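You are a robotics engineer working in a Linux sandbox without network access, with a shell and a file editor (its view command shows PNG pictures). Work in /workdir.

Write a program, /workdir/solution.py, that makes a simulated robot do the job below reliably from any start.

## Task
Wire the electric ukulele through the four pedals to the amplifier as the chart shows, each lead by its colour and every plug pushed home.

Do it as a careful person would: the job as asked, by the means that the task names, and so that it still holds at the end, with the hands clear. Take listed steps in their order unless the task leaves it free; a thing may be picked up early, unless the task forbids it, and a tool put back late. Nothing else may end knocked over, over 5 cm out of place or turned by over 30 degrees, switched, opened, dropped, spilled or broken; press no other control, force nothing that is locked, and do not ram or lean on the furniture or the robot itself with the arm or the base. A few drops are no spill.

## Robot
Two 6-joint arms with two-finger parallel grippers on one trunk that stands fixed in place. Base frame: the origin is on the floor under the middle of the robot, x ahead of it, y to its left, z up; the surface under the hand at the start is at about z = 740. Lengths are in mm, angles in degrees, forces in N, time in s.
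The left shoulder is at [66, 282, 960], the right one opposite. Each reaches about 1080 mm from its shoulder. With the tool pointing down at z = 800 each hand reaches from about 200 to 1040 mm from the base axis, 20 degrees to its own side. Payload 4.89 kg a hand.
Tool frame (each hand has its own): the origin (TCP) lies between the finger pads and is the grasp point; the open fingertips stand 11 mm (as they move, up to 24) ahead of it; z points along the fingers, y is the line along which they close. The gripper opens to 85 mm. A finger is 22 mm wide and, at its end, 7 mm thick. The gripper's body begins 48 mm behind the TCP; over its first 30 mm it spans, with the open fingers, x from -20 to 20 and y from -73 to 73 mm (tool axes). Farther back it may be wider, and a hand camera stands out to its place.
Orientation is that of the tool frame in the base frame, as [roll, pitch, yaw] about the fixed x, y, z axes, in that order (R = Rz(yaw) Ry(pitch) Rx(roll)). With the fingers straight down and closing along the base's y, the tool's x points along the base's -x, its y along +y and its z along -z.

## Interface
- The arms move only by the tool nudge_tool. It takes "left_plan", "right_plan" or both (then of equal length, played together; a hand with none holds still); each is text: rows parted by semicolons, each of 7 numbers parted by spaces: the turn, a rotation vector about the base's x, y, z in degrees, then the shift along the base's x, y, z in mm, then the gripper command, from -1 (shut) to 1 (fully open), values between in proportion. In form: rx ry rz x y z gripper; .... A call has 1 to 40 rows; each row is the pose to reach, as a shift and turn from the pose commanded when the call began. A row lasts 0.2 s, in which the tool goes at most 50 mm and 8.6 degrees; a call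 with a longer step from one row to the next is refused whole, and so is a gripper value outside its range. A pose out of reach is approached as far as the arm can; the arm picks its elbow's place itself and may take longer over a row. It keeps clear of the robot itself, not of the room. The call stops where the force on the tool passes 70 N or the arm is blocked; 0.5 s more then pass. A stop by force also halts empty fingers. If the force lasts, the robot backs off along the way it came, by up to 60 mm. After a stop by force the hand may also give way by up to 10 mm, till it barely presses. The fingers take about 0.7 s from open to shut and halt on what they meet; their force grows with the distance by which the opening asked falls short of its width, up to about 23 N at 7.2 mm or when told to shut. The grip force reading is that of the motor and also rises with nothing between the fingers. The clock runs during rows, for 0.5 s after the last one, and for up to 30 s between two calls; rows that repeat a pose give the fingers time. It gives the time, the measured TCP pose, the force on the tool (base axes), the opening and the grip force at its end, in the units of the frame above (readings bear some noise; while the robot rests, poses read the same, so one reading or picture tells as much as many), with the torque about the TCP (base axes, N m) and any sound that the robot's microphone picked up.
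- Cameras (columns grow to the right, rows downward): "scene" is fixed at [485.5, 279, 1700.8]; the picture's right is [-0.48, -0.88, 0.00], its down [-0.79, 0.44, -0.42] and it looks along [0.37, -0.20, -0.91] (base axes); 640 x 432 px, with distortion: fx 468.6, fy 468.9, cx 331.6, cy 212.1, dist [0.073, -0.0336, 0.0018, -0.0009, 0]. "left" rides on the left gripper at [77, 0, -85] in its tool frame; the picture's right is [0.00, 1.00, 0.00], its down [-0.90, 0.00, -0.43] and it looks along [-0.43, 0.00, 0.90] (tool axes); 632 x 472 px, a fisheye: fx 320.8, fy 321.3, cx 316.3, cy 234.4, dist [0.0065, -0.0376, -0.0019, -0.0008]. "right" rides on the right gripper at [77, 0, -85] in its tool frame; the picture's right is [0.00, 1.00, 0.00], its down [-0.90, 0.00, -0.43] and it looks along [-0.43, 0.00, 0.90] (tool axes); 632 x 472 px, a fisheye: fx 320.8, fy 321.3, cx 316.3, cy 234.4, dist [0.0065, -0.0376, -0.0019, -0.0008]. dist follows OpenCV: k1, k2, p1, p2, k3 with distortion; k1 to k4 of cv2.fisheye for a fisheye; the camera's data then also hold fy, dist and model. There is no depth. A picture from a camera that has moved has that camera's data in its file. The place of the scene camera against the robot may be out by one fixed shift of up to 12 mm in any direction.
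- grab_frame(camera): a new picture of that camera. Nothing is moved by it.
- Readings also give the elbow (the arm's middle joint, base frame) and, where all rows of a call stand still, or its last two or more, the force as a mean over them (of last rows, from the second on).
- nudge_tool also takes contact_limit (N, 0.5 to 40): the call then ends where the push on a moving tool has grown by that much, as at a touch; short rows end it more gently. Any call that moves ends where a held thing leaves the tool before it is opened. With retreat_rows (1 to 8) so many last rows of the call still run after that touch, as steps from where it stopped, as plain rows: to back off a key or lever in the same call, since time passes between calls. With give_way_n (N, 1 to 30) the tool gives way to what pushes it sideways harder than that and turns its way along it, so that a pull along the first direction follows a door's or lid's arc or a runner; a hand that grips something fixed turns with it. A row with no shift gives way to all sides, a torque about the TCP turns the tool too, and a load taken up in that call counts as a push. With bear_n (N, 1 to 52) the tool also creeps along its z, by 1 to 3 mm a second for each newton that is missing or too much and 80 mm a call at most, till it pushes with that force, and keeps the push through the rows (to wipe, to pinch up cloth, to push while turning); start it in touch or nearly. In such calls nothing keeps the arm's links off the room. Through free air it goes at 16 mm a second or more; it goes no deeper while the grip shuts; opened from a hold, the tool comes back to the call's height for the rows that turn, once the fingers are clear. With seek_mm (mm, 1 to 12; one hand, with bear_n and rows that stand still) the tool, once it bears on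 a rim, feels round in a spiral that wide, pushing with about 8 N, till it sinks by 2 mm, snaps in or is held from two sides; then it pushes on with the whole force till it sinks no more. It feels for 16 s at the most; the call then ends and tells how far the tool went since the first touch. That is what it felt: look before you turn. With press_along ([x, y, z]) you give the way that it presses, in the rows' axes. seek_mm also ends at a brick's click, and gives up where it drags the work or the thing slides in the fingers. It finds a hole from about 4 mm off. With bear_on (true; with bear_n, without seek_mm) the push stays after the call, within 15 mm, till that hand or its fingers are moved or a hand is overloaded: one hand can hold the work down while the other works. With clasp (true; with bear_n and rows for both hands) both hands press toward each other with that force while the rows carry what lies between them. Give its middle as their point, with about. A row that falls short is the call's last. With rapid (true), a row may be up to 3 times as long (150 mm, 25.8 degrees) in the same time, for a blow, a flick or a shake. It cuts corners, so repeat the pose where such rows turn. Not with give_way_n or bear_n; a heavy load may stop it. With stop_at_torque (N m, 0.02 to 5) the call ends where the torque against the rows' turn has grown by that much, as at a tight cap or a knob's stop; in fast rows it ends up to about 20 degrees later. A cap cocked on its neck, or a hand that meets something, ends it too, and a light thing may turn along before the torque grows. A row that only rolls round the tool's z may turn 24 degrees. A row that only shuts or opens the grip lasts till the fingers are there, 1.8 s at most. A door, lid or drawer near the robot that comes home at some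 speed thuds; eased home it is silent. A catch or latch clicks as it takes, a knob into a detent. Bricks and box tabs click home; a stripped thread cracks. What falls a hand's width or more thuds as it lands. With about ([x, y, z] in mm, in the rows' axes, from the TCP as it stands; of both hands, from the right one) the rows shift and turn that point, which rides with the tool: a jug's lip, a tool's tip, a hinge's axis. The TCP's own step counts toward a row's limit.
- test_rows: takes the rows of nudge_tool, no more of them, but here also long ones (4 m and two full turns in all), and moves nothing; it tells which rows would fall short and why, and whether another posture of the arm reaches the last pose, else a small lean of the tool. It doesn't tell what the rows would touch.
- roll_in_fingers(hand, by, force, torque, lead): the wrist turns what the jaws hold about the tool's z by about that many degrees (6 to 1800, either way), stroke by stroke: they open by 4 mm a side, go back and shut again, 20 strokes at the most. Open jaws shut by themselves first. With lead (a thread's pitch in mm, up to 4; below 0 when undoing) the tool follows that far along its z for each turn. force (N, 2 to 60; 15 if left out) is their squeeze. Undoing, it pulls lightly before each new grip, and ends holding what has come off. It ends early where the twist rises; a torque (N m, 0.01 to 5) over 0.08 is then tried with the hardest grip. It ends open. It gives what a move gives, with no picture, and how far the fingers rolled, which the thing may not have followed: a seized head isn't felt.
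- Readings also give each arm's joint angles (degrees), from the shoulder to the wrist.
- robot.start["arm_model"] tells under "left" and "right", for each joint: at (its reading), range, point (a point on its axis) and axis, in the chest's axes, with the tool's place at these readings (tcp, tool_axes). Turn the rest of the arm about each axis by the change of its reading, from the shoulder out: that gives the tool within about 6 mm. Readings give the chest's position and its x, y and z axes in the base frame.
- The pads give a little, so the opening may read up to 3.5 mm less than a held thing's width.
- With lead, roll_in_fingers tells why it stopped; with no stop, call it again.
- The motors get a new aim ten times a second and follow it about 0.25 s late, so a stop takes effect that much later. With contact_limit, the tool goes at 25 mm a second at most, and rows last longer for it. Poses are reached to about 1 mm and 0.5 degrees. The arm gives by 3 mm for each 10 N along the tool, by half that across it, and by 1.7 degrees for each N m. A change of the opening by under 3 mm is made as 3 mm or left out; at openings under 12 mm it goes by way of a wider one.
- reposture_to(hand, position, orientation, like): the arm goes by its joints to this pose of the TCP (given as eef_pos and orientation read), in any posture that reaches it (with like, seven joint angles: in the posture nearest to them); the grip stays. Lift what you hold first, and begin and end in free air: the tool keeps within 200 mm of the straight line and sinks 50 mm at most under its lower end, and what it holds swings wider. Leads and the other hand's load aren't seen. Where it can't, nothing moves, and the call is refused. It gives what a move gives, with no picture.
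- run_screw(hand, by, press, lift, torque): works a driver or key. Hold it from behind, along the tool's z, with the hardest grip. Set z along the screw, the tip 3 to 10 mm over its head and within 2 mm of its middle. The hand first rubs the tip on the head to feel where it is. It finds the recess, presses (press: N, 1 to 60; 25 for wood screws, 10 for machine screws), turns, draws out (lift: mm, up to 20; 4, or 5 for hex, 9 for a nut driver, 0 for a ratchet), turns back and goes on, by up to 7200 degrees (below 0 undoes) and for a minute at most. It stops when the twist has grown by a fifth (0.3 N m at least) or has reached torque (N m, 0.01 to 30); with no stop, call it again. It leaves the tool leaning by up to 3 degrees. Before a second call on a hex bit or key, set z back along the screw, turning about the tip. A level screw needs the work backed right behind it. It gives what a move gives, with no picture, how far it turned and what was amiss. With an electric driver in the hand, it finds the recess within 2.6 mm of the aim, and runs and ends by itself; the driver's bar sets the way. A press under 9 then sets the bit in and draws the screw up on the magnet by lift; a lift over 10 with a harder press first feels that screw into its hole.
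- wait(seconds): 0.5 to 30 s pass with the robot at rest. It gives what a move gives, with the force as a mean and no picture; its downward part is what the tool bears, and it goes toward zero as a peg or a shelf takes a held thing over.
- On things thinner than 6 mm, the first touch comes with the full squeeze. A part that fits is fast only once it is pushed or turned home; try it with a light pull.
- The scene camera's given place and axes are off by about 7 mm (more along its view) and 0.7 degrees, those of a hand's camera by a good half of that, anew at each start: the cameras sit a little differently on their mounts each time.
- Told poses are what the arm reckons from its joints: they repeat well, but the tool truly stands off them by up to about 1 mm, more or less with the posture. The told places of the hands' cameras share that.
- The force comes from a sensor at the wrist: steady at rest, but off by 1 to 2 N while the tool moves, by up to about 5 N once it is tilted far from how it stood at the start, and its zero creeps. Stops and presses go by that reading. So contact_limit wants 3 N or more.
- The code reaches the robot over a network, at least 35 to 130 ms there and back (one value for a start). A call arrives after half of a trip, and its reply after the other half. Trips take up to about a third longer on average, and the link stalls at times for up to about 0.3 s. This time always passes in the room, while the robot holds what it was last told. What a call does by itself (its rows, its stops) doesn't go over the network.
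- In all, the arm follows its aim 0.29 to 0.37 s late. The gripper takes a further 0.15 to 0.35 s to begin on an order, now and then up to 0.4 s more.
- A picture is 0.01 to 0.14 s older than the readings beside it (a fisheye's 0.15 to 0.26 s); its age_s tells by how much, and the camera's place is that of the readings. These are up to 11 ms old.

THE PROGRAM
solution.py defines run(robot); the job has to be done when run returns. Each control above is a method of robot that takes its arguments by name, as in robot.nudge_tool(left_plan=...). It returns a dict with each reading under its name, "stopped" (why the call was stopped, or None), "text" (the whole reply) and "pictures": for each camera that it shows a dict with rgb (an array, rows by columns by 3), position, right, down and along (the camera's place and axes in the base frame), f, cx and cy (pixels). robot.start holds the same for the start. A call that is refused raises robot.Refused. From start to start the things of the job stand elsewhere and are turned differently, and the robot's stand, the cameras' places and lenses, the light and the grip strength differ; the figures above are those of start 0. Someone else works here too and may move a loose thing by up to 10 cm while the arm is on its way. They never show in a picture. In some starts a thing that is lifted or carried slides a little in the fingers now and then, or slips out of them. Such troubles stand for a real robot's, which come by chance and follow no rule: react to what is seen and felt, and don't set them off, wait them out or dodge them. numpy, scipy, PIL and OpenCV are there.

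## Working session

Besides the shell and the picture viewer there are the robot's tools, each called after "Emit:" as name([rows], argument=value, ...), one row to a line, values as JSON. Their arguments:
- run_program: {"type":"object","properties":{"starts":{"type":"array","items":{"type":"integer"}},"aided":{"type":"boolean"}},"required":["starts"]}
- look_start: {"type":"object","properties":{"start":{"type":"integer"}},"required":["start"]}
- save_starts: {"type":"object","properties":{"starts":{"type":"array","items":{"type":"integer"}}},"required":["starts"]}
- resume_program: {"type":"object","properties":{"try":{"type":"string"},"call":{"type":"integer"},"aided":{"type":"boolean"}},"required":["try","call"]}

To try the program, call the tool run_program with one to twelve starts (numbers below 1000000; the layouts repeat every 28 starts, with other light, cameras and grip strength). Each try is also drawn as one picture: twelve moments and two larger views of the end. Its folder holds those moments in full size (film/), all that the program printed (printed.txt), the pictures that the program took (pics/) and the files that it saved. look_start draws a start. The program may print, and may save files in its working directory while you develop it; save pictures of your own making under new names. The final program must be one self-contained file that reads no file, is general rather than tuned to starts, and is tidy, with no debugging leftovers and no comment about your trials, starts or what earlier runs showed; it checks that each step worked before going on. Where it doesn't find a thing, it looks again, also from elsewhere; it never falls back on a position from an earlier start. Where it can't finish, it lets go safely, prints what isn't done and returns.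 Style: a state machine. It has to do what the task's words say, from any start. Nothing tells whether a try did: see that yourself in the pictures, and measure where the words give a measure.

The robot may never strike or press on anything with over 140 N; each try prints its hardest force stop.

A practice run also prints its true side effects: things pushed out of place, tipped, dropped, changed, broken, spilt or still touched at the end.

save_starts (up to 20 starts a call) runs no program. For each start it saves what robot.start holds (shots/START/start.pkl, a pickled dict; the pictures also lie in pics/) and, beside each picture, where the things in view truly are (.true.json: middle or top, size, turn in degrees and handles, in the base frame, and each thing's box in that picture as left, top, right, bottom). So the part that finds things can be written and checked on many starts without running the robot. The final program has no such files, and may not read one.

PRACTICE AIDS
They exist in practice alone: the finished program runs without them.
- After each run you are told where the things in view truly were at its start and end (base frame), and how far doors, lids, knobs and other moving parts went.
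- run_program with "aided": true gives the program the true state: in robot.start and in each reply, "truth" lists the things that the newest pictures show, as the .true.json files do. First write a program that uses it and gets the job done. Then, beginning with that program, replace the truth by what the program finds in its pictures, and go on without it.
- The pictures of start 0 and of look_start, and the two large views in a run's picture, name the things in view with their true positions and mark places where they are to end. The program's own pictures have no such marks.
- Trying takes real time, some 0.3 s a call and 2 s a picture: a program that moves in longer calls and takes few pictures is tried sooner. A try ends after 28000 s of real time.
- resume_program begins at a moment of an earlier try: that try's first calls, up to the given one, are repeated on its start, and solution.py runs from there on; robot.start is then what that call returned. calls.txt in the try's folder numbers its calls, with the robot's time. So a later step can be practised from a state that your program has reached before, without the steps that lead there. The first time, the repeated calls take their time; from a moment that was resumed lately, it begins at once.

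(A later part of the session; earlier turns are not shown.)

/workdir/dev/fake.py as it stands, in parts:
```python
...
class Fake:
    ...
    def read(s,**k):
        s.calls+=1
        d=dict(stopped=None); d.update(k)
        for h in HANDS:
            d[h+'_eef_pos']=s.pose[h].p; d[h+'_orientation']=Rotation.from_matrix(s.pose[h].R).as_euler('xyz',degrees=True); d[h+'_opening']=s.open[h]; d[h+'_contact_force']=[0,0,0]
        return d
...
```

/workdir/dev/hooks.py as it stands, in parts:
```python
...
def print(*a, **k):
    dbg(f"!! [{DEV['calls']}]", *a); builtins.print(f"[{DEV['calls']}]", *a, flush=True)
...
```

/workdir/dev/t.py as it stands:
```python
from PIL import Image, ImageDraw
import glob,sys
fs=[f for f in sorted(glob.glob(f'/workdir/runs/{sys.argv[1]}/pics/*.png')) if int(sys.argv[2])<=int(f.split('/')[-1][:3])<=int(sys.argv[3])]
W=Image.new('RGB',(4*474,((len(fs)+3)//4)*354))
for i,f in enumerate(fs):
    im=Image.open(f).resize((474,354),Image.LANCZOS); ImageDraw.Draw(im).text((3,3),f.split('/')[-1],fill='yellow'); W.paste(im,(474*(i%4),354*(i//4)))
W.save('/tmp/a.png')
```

View /workdir/runs/069_start4309/film.png

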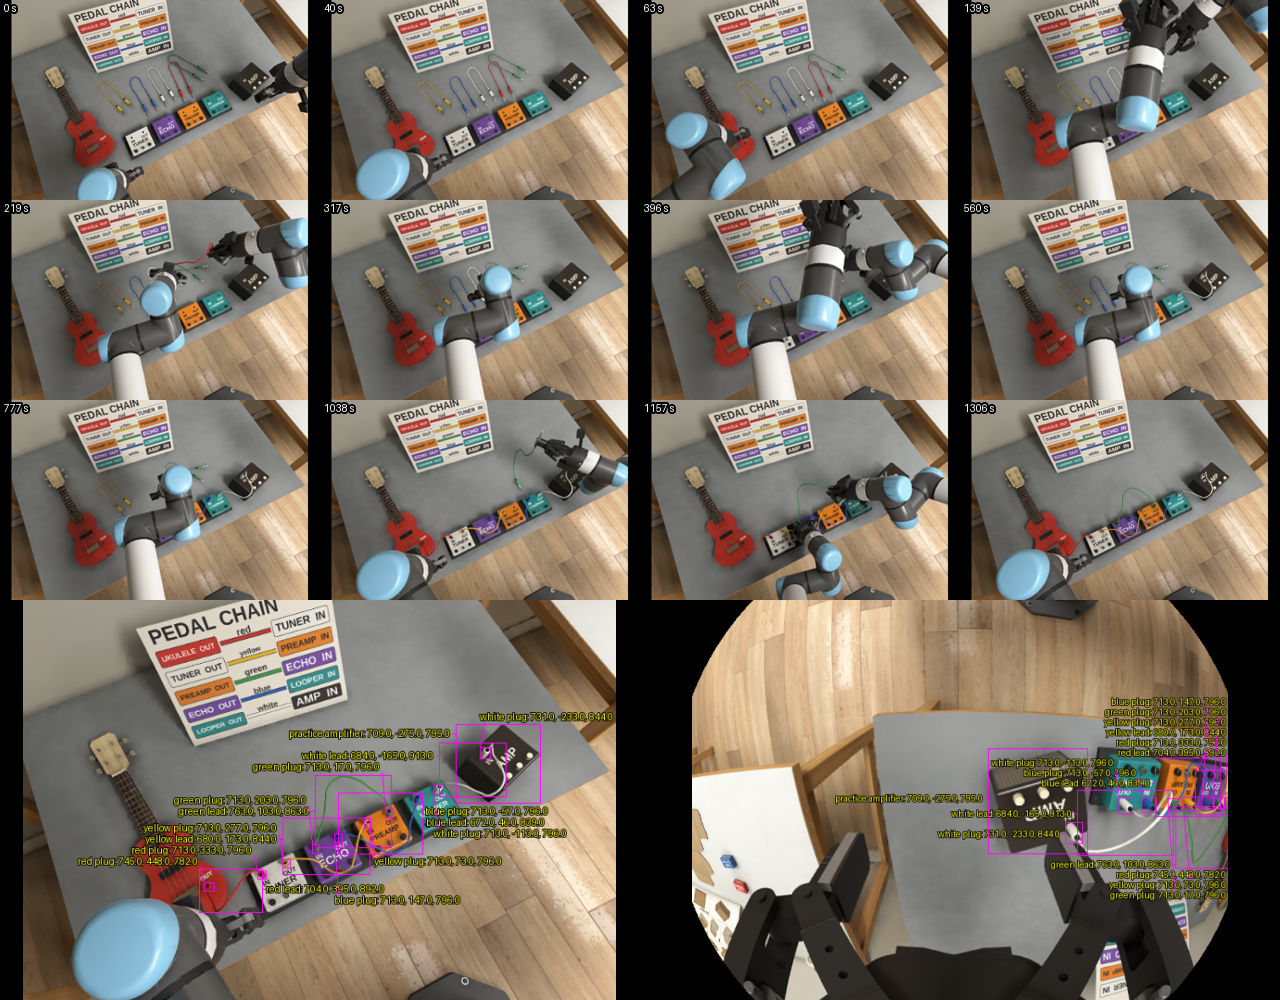

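View /workdir/runs/067_start3039/film.png

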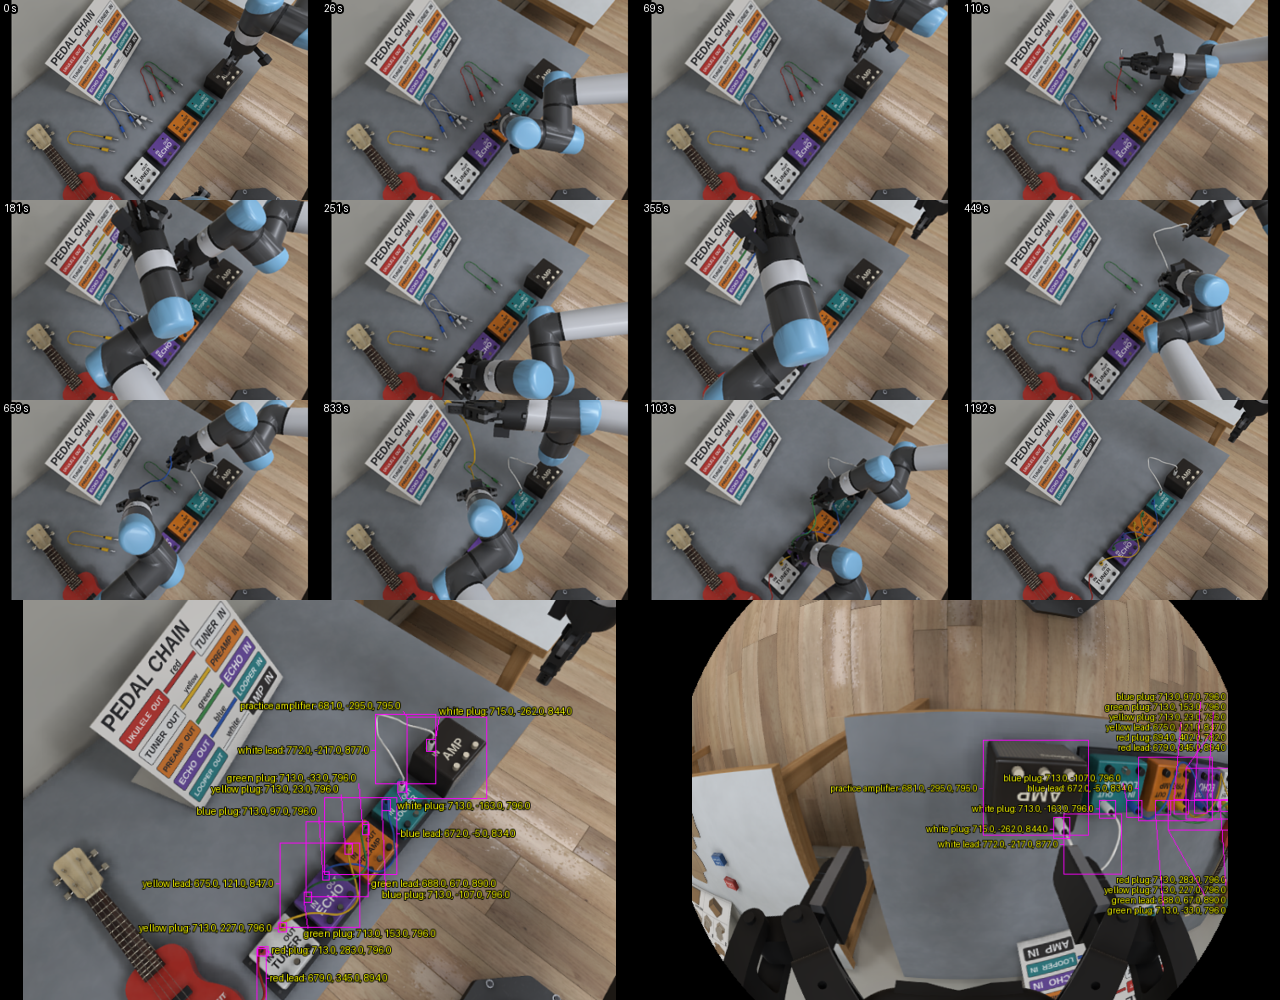

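```bash
cd /workdir && for r in runs/067_* runs/069_*; do echo -n "$(basename $r) "; python3 - $r <<'EOF'
import sys,glob,itertools,os
fs=sorted(os.path.basename(f) for f in glob.glob(sys.argv[1]+'/pics/*.png'))[3:]
print(len(fs),' '.join(f"{k[0]}{len(list(g))}" for k,g in itertools.groupby(f[4:-4] for f in fs)))
EOF
done; ls runs/069_start4155/pics/*.png | sed 's/.*\///;s/.png//' | tr '\n' ' '
```

```text
067_start3039 111 l2 r8 l7 r3 l5 r8 l5 r5 l7 r3 l2 r5 l8 r2 l2 r5 l7 r4 l6 r5 l2 r2 l4 r4
067_start3075 108 l2 r8 l7 r3 l5 r7 l3 r2 l5 r5 l2 r3 l2 r5 l7 r2 l2 r5 l7 r4 l5 r5 l2 r2 l4 r4
067_start3080 109 l2 r8 l7 r1 l2 r5 l5 r2 l5 r5 l7 r3 l2 r5 l8 r2 l2 r5 l7 r4 l5 r5 l2 r2 l4 r4
067_start3110 110 l2 r8 l7 r1 l2 r6 l7 r5 l5 r7 l5 r5 l7 r2 l2 r5 l8 r4 l5 r5 l2 r2 l4 r4
067_start3140 108 l2 r8 l7 r1 l2 r5 l7 r5 l5 r5 l2 r4 l5 r7 l5 r5 l7 r2 l2 r5 l7 r2 l4 r4
067_start3170 110 l2 r8 l7 r3 l5 r7 l3 r2 l5 r7 l2 r3 l2 r5 l7 r2 l2 r5 l7 r4 l5 r5 l2 r2 l4 r4
067_start3200 111 l2 r8 l7 r3 l5 r7 l3 r2 l5 r5 l2 r3 l2 r5 l10 r2 l2 r5 l7 r4 l5 r5 l2 r2 l4 r4
067_start3230 112 l2 r8 l7 r1 l2 r5 l8 r5 l5 r7 l5 r6 l9 r2 l2 r5 l7 r4 l5 r5 l2 r2 l4 r4
067_start3260 109 l2 r8 l7 r1 l2 r5 l7 r5 l5 r8 l5 r5 l7 r2 l2 r5 l7 r4 l5 r5 l2 r2 l4 r4
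067_start3294 126 l2 r8 l7 r3 l5 r7 l5 r5 l7 r3 l2 r5 l7 r2 l2 r5 l7 r4 l5 r5 l2 r2 l4 r4 l4 r4 l6 r4
067_start3324 110 l2 r8 l7 r3 l5 r8 l5 r5 l7 r3 l2 r5 l7 r2 l2 r5 l7 r4 l6 r5 l2 r2 l4 r4
067_start3358 110 l2 r8 l7 r3 l5 r7 l5 r7 l7 r3 l2 r5 l7 r2 l2 r5 l7 r4 l5 r5 l2 r2 l4 r4
069_start4005 108 l2 r8 l7 r1 l2 r5 l5 r2 l5 r5 l7 r3 l2 r5 l7 r2 l2 r5 l7 r4 l5 r5 l2 r2 l4 r4
069_start4035 109 l2 r8 l7 r1 l2 r5 l8 r3 l2 r5 l5 r2 l5 r5 l7 r2 l2 r5 l7 r4 l5 r5 l2 r2 l4 r4
069_start4065 115 l2 r8 l7 r1 l2 r10 l7 r5 l5 r7 l5 r5 l8 r2 l2 r5 l7 r4 l6 r5 l2 r2 l4 r4
069_start4095 115 l2 r8 l7 r3 l5 r7 l3 r2 l6 r7 l2 r3 l2 r6 l7 r2 l2 r6 l7 r4 l7 r5 l2 r2 l4 r4
069_start4125 112 l2 r8 l7 r3 l5 r7 l5 r5 l8 r3 l2 r5 l8 r2 l2 r5 l7 r4 l5 r7 l2 r2 l4 r4
069_start4155 122 l2 r8 l7 r3 l5 r7 l2 r5 l5 r8 l5 r5 l18 r2 l2 r5 l7 r4 l5 r5 l2 r2 l4 r4
069_start4185 111 l2 r8 l7 r1 l2 r5 l7 r5 l5 r7 l5 r5 l7 r2 l2 r5 l10 r4 l5 r5 l2 r2 l4 r4
069_start4217 111 l2 r8 l7 r3 l5 r7 l3 r2 l5 r5 l2 r3 l2 r6 l7 r2 l2 r6 l7 r4 l5 r6 l2 r2 l4 r4
069_start4247 112 l2 r8 l7 r3 l5 r5 l2 r5 l5 r8 l3 r2 l5 r7 l2 r2 l2 r5 l7 r4 l5 r6 l2 r2 l4 r4
069_start4277 110 l2 r8 l7 r1 l2 r6 l7 r5 l5 r8 l5 r5 l7 r2 l2 r5 l7 r4 l5 r5 l2 r2 l4 r4
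069_start4309 120 l2 r8 l7 r1 l2 r8 l5 r2 l5 r6 l7 r3 l2 r5 l7 r2 l2 r5 l7 r4 l5 r5 l2 r2 l4 r4 l4 r4
069_start4339 112 l2 r8 l7 r3 l5 r7 l5 r5 l8 r3 l2 r6 l7 r2 l2 r5 l9 r4 l5 r5 l2 r2 l4 r4
000_left 000_right 000_scene 003_left 006_left 010_right 012_right 015_right 017_right 020_right 022_right 025_right 027_right 031_left 034_left 036_left 038_left 041_left 043_left 046_left 048_right 052_right 056_right 071_left 073_left 075_left 078_left 080_left 089_right 091_right 093_right 096_right 098_right 100_right 102_right 109_left 111_left 122_right 125_right 127_right 138_right 142_right 154_left 156_left 158_left 160_left 163_left 172_right 174_right 176_right 178_right 180_right 182_right 187_right 189_right 201_left 203_left 205_left 217_left 220_left 231_right 233_right 236_right 238_right 240_right 248_left 250_left 252_left 254_left 256_left 258_left 260_left 262_left 264_left 267_left 269_left 271_left 273_left 275_left 277_left 279_left 284_left 286_left 298_right 300_right 311_left 314_left 325_right 327_right 329_right 331_right 333_right 341_left 343_left 345_left 347_left 350_left 354_left 357_left 366_right 368_right 379_right 382_right 393_left 395_left 397_left 399_left 401_left 409_right 411_right 413_right 415_right 417_right 421_left 423_left 433_right 435_right 446_left 448_left 450_left 452_left 456_right 458_right 460_right 462_right 
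```

View /workdir/runs/069_start4155/film.png

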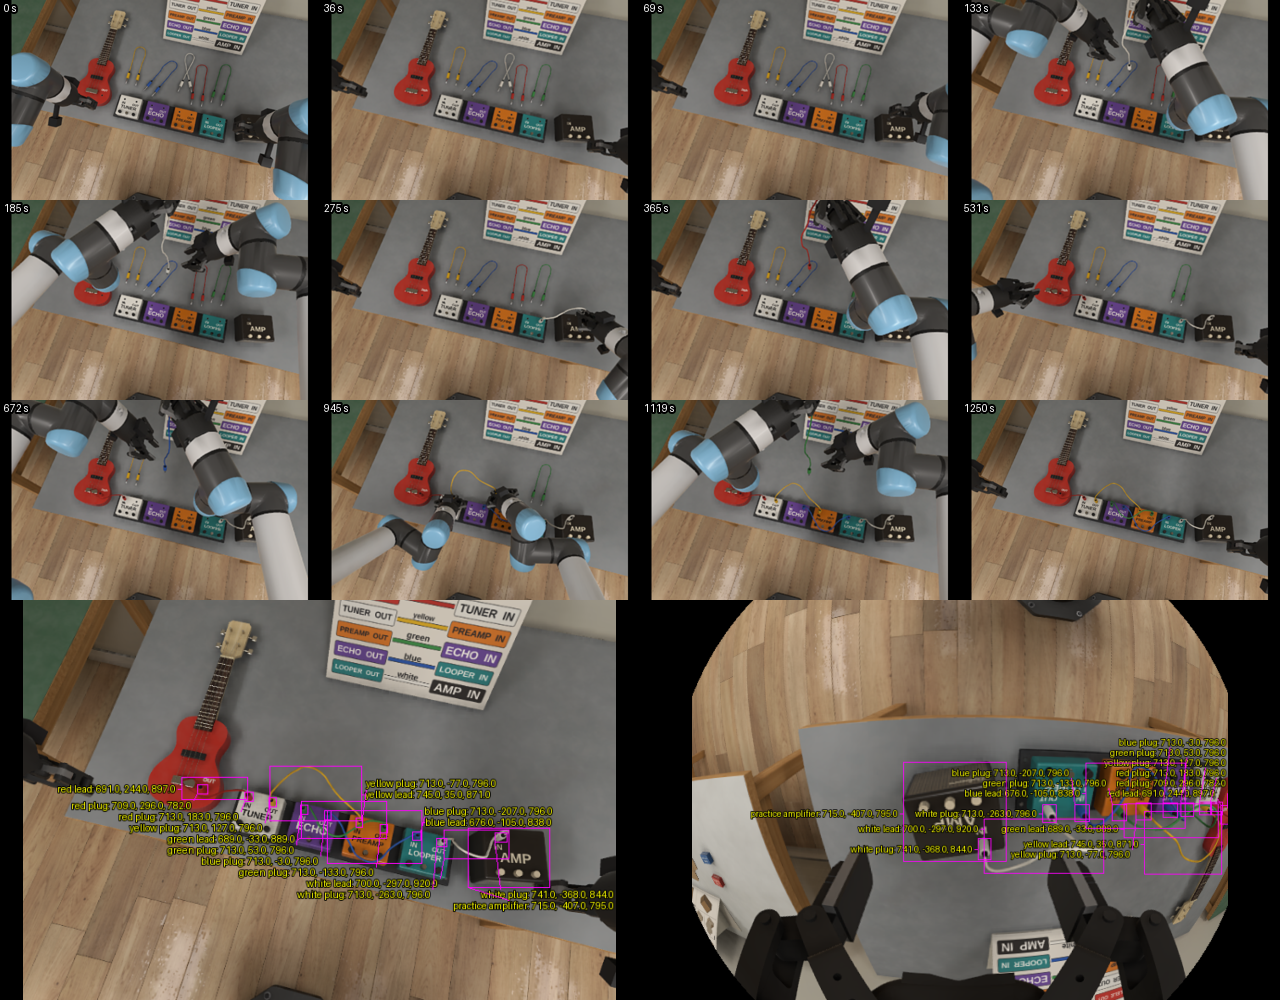

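```bash
cd /workdir && dev/py t.py 069_start4155 248 279 && python3 -c "
from PIL import Image
im=Image.open('/tmp/a.png'); im.resize((im.width*2//3,im.height*2//3)).save('/tmp/b.png')"; python3 -c "import ast;ast.parse(open('solution.py').read());print('parses')"; md5sum solution.py
```

```text
parses
7017e4cf35da197e749541af1cc3fc3c  solution.py
```

View /tmp/b.png

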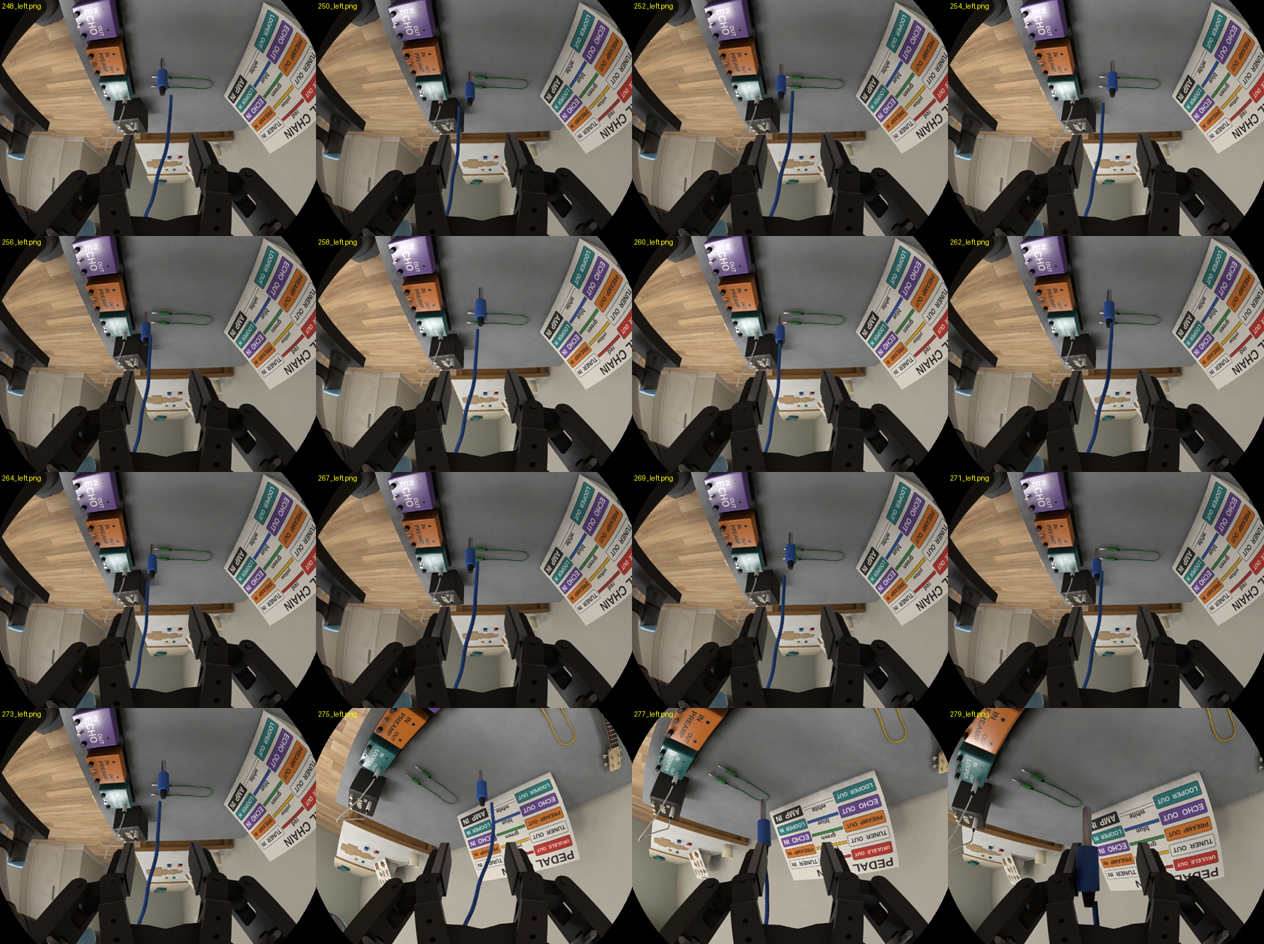

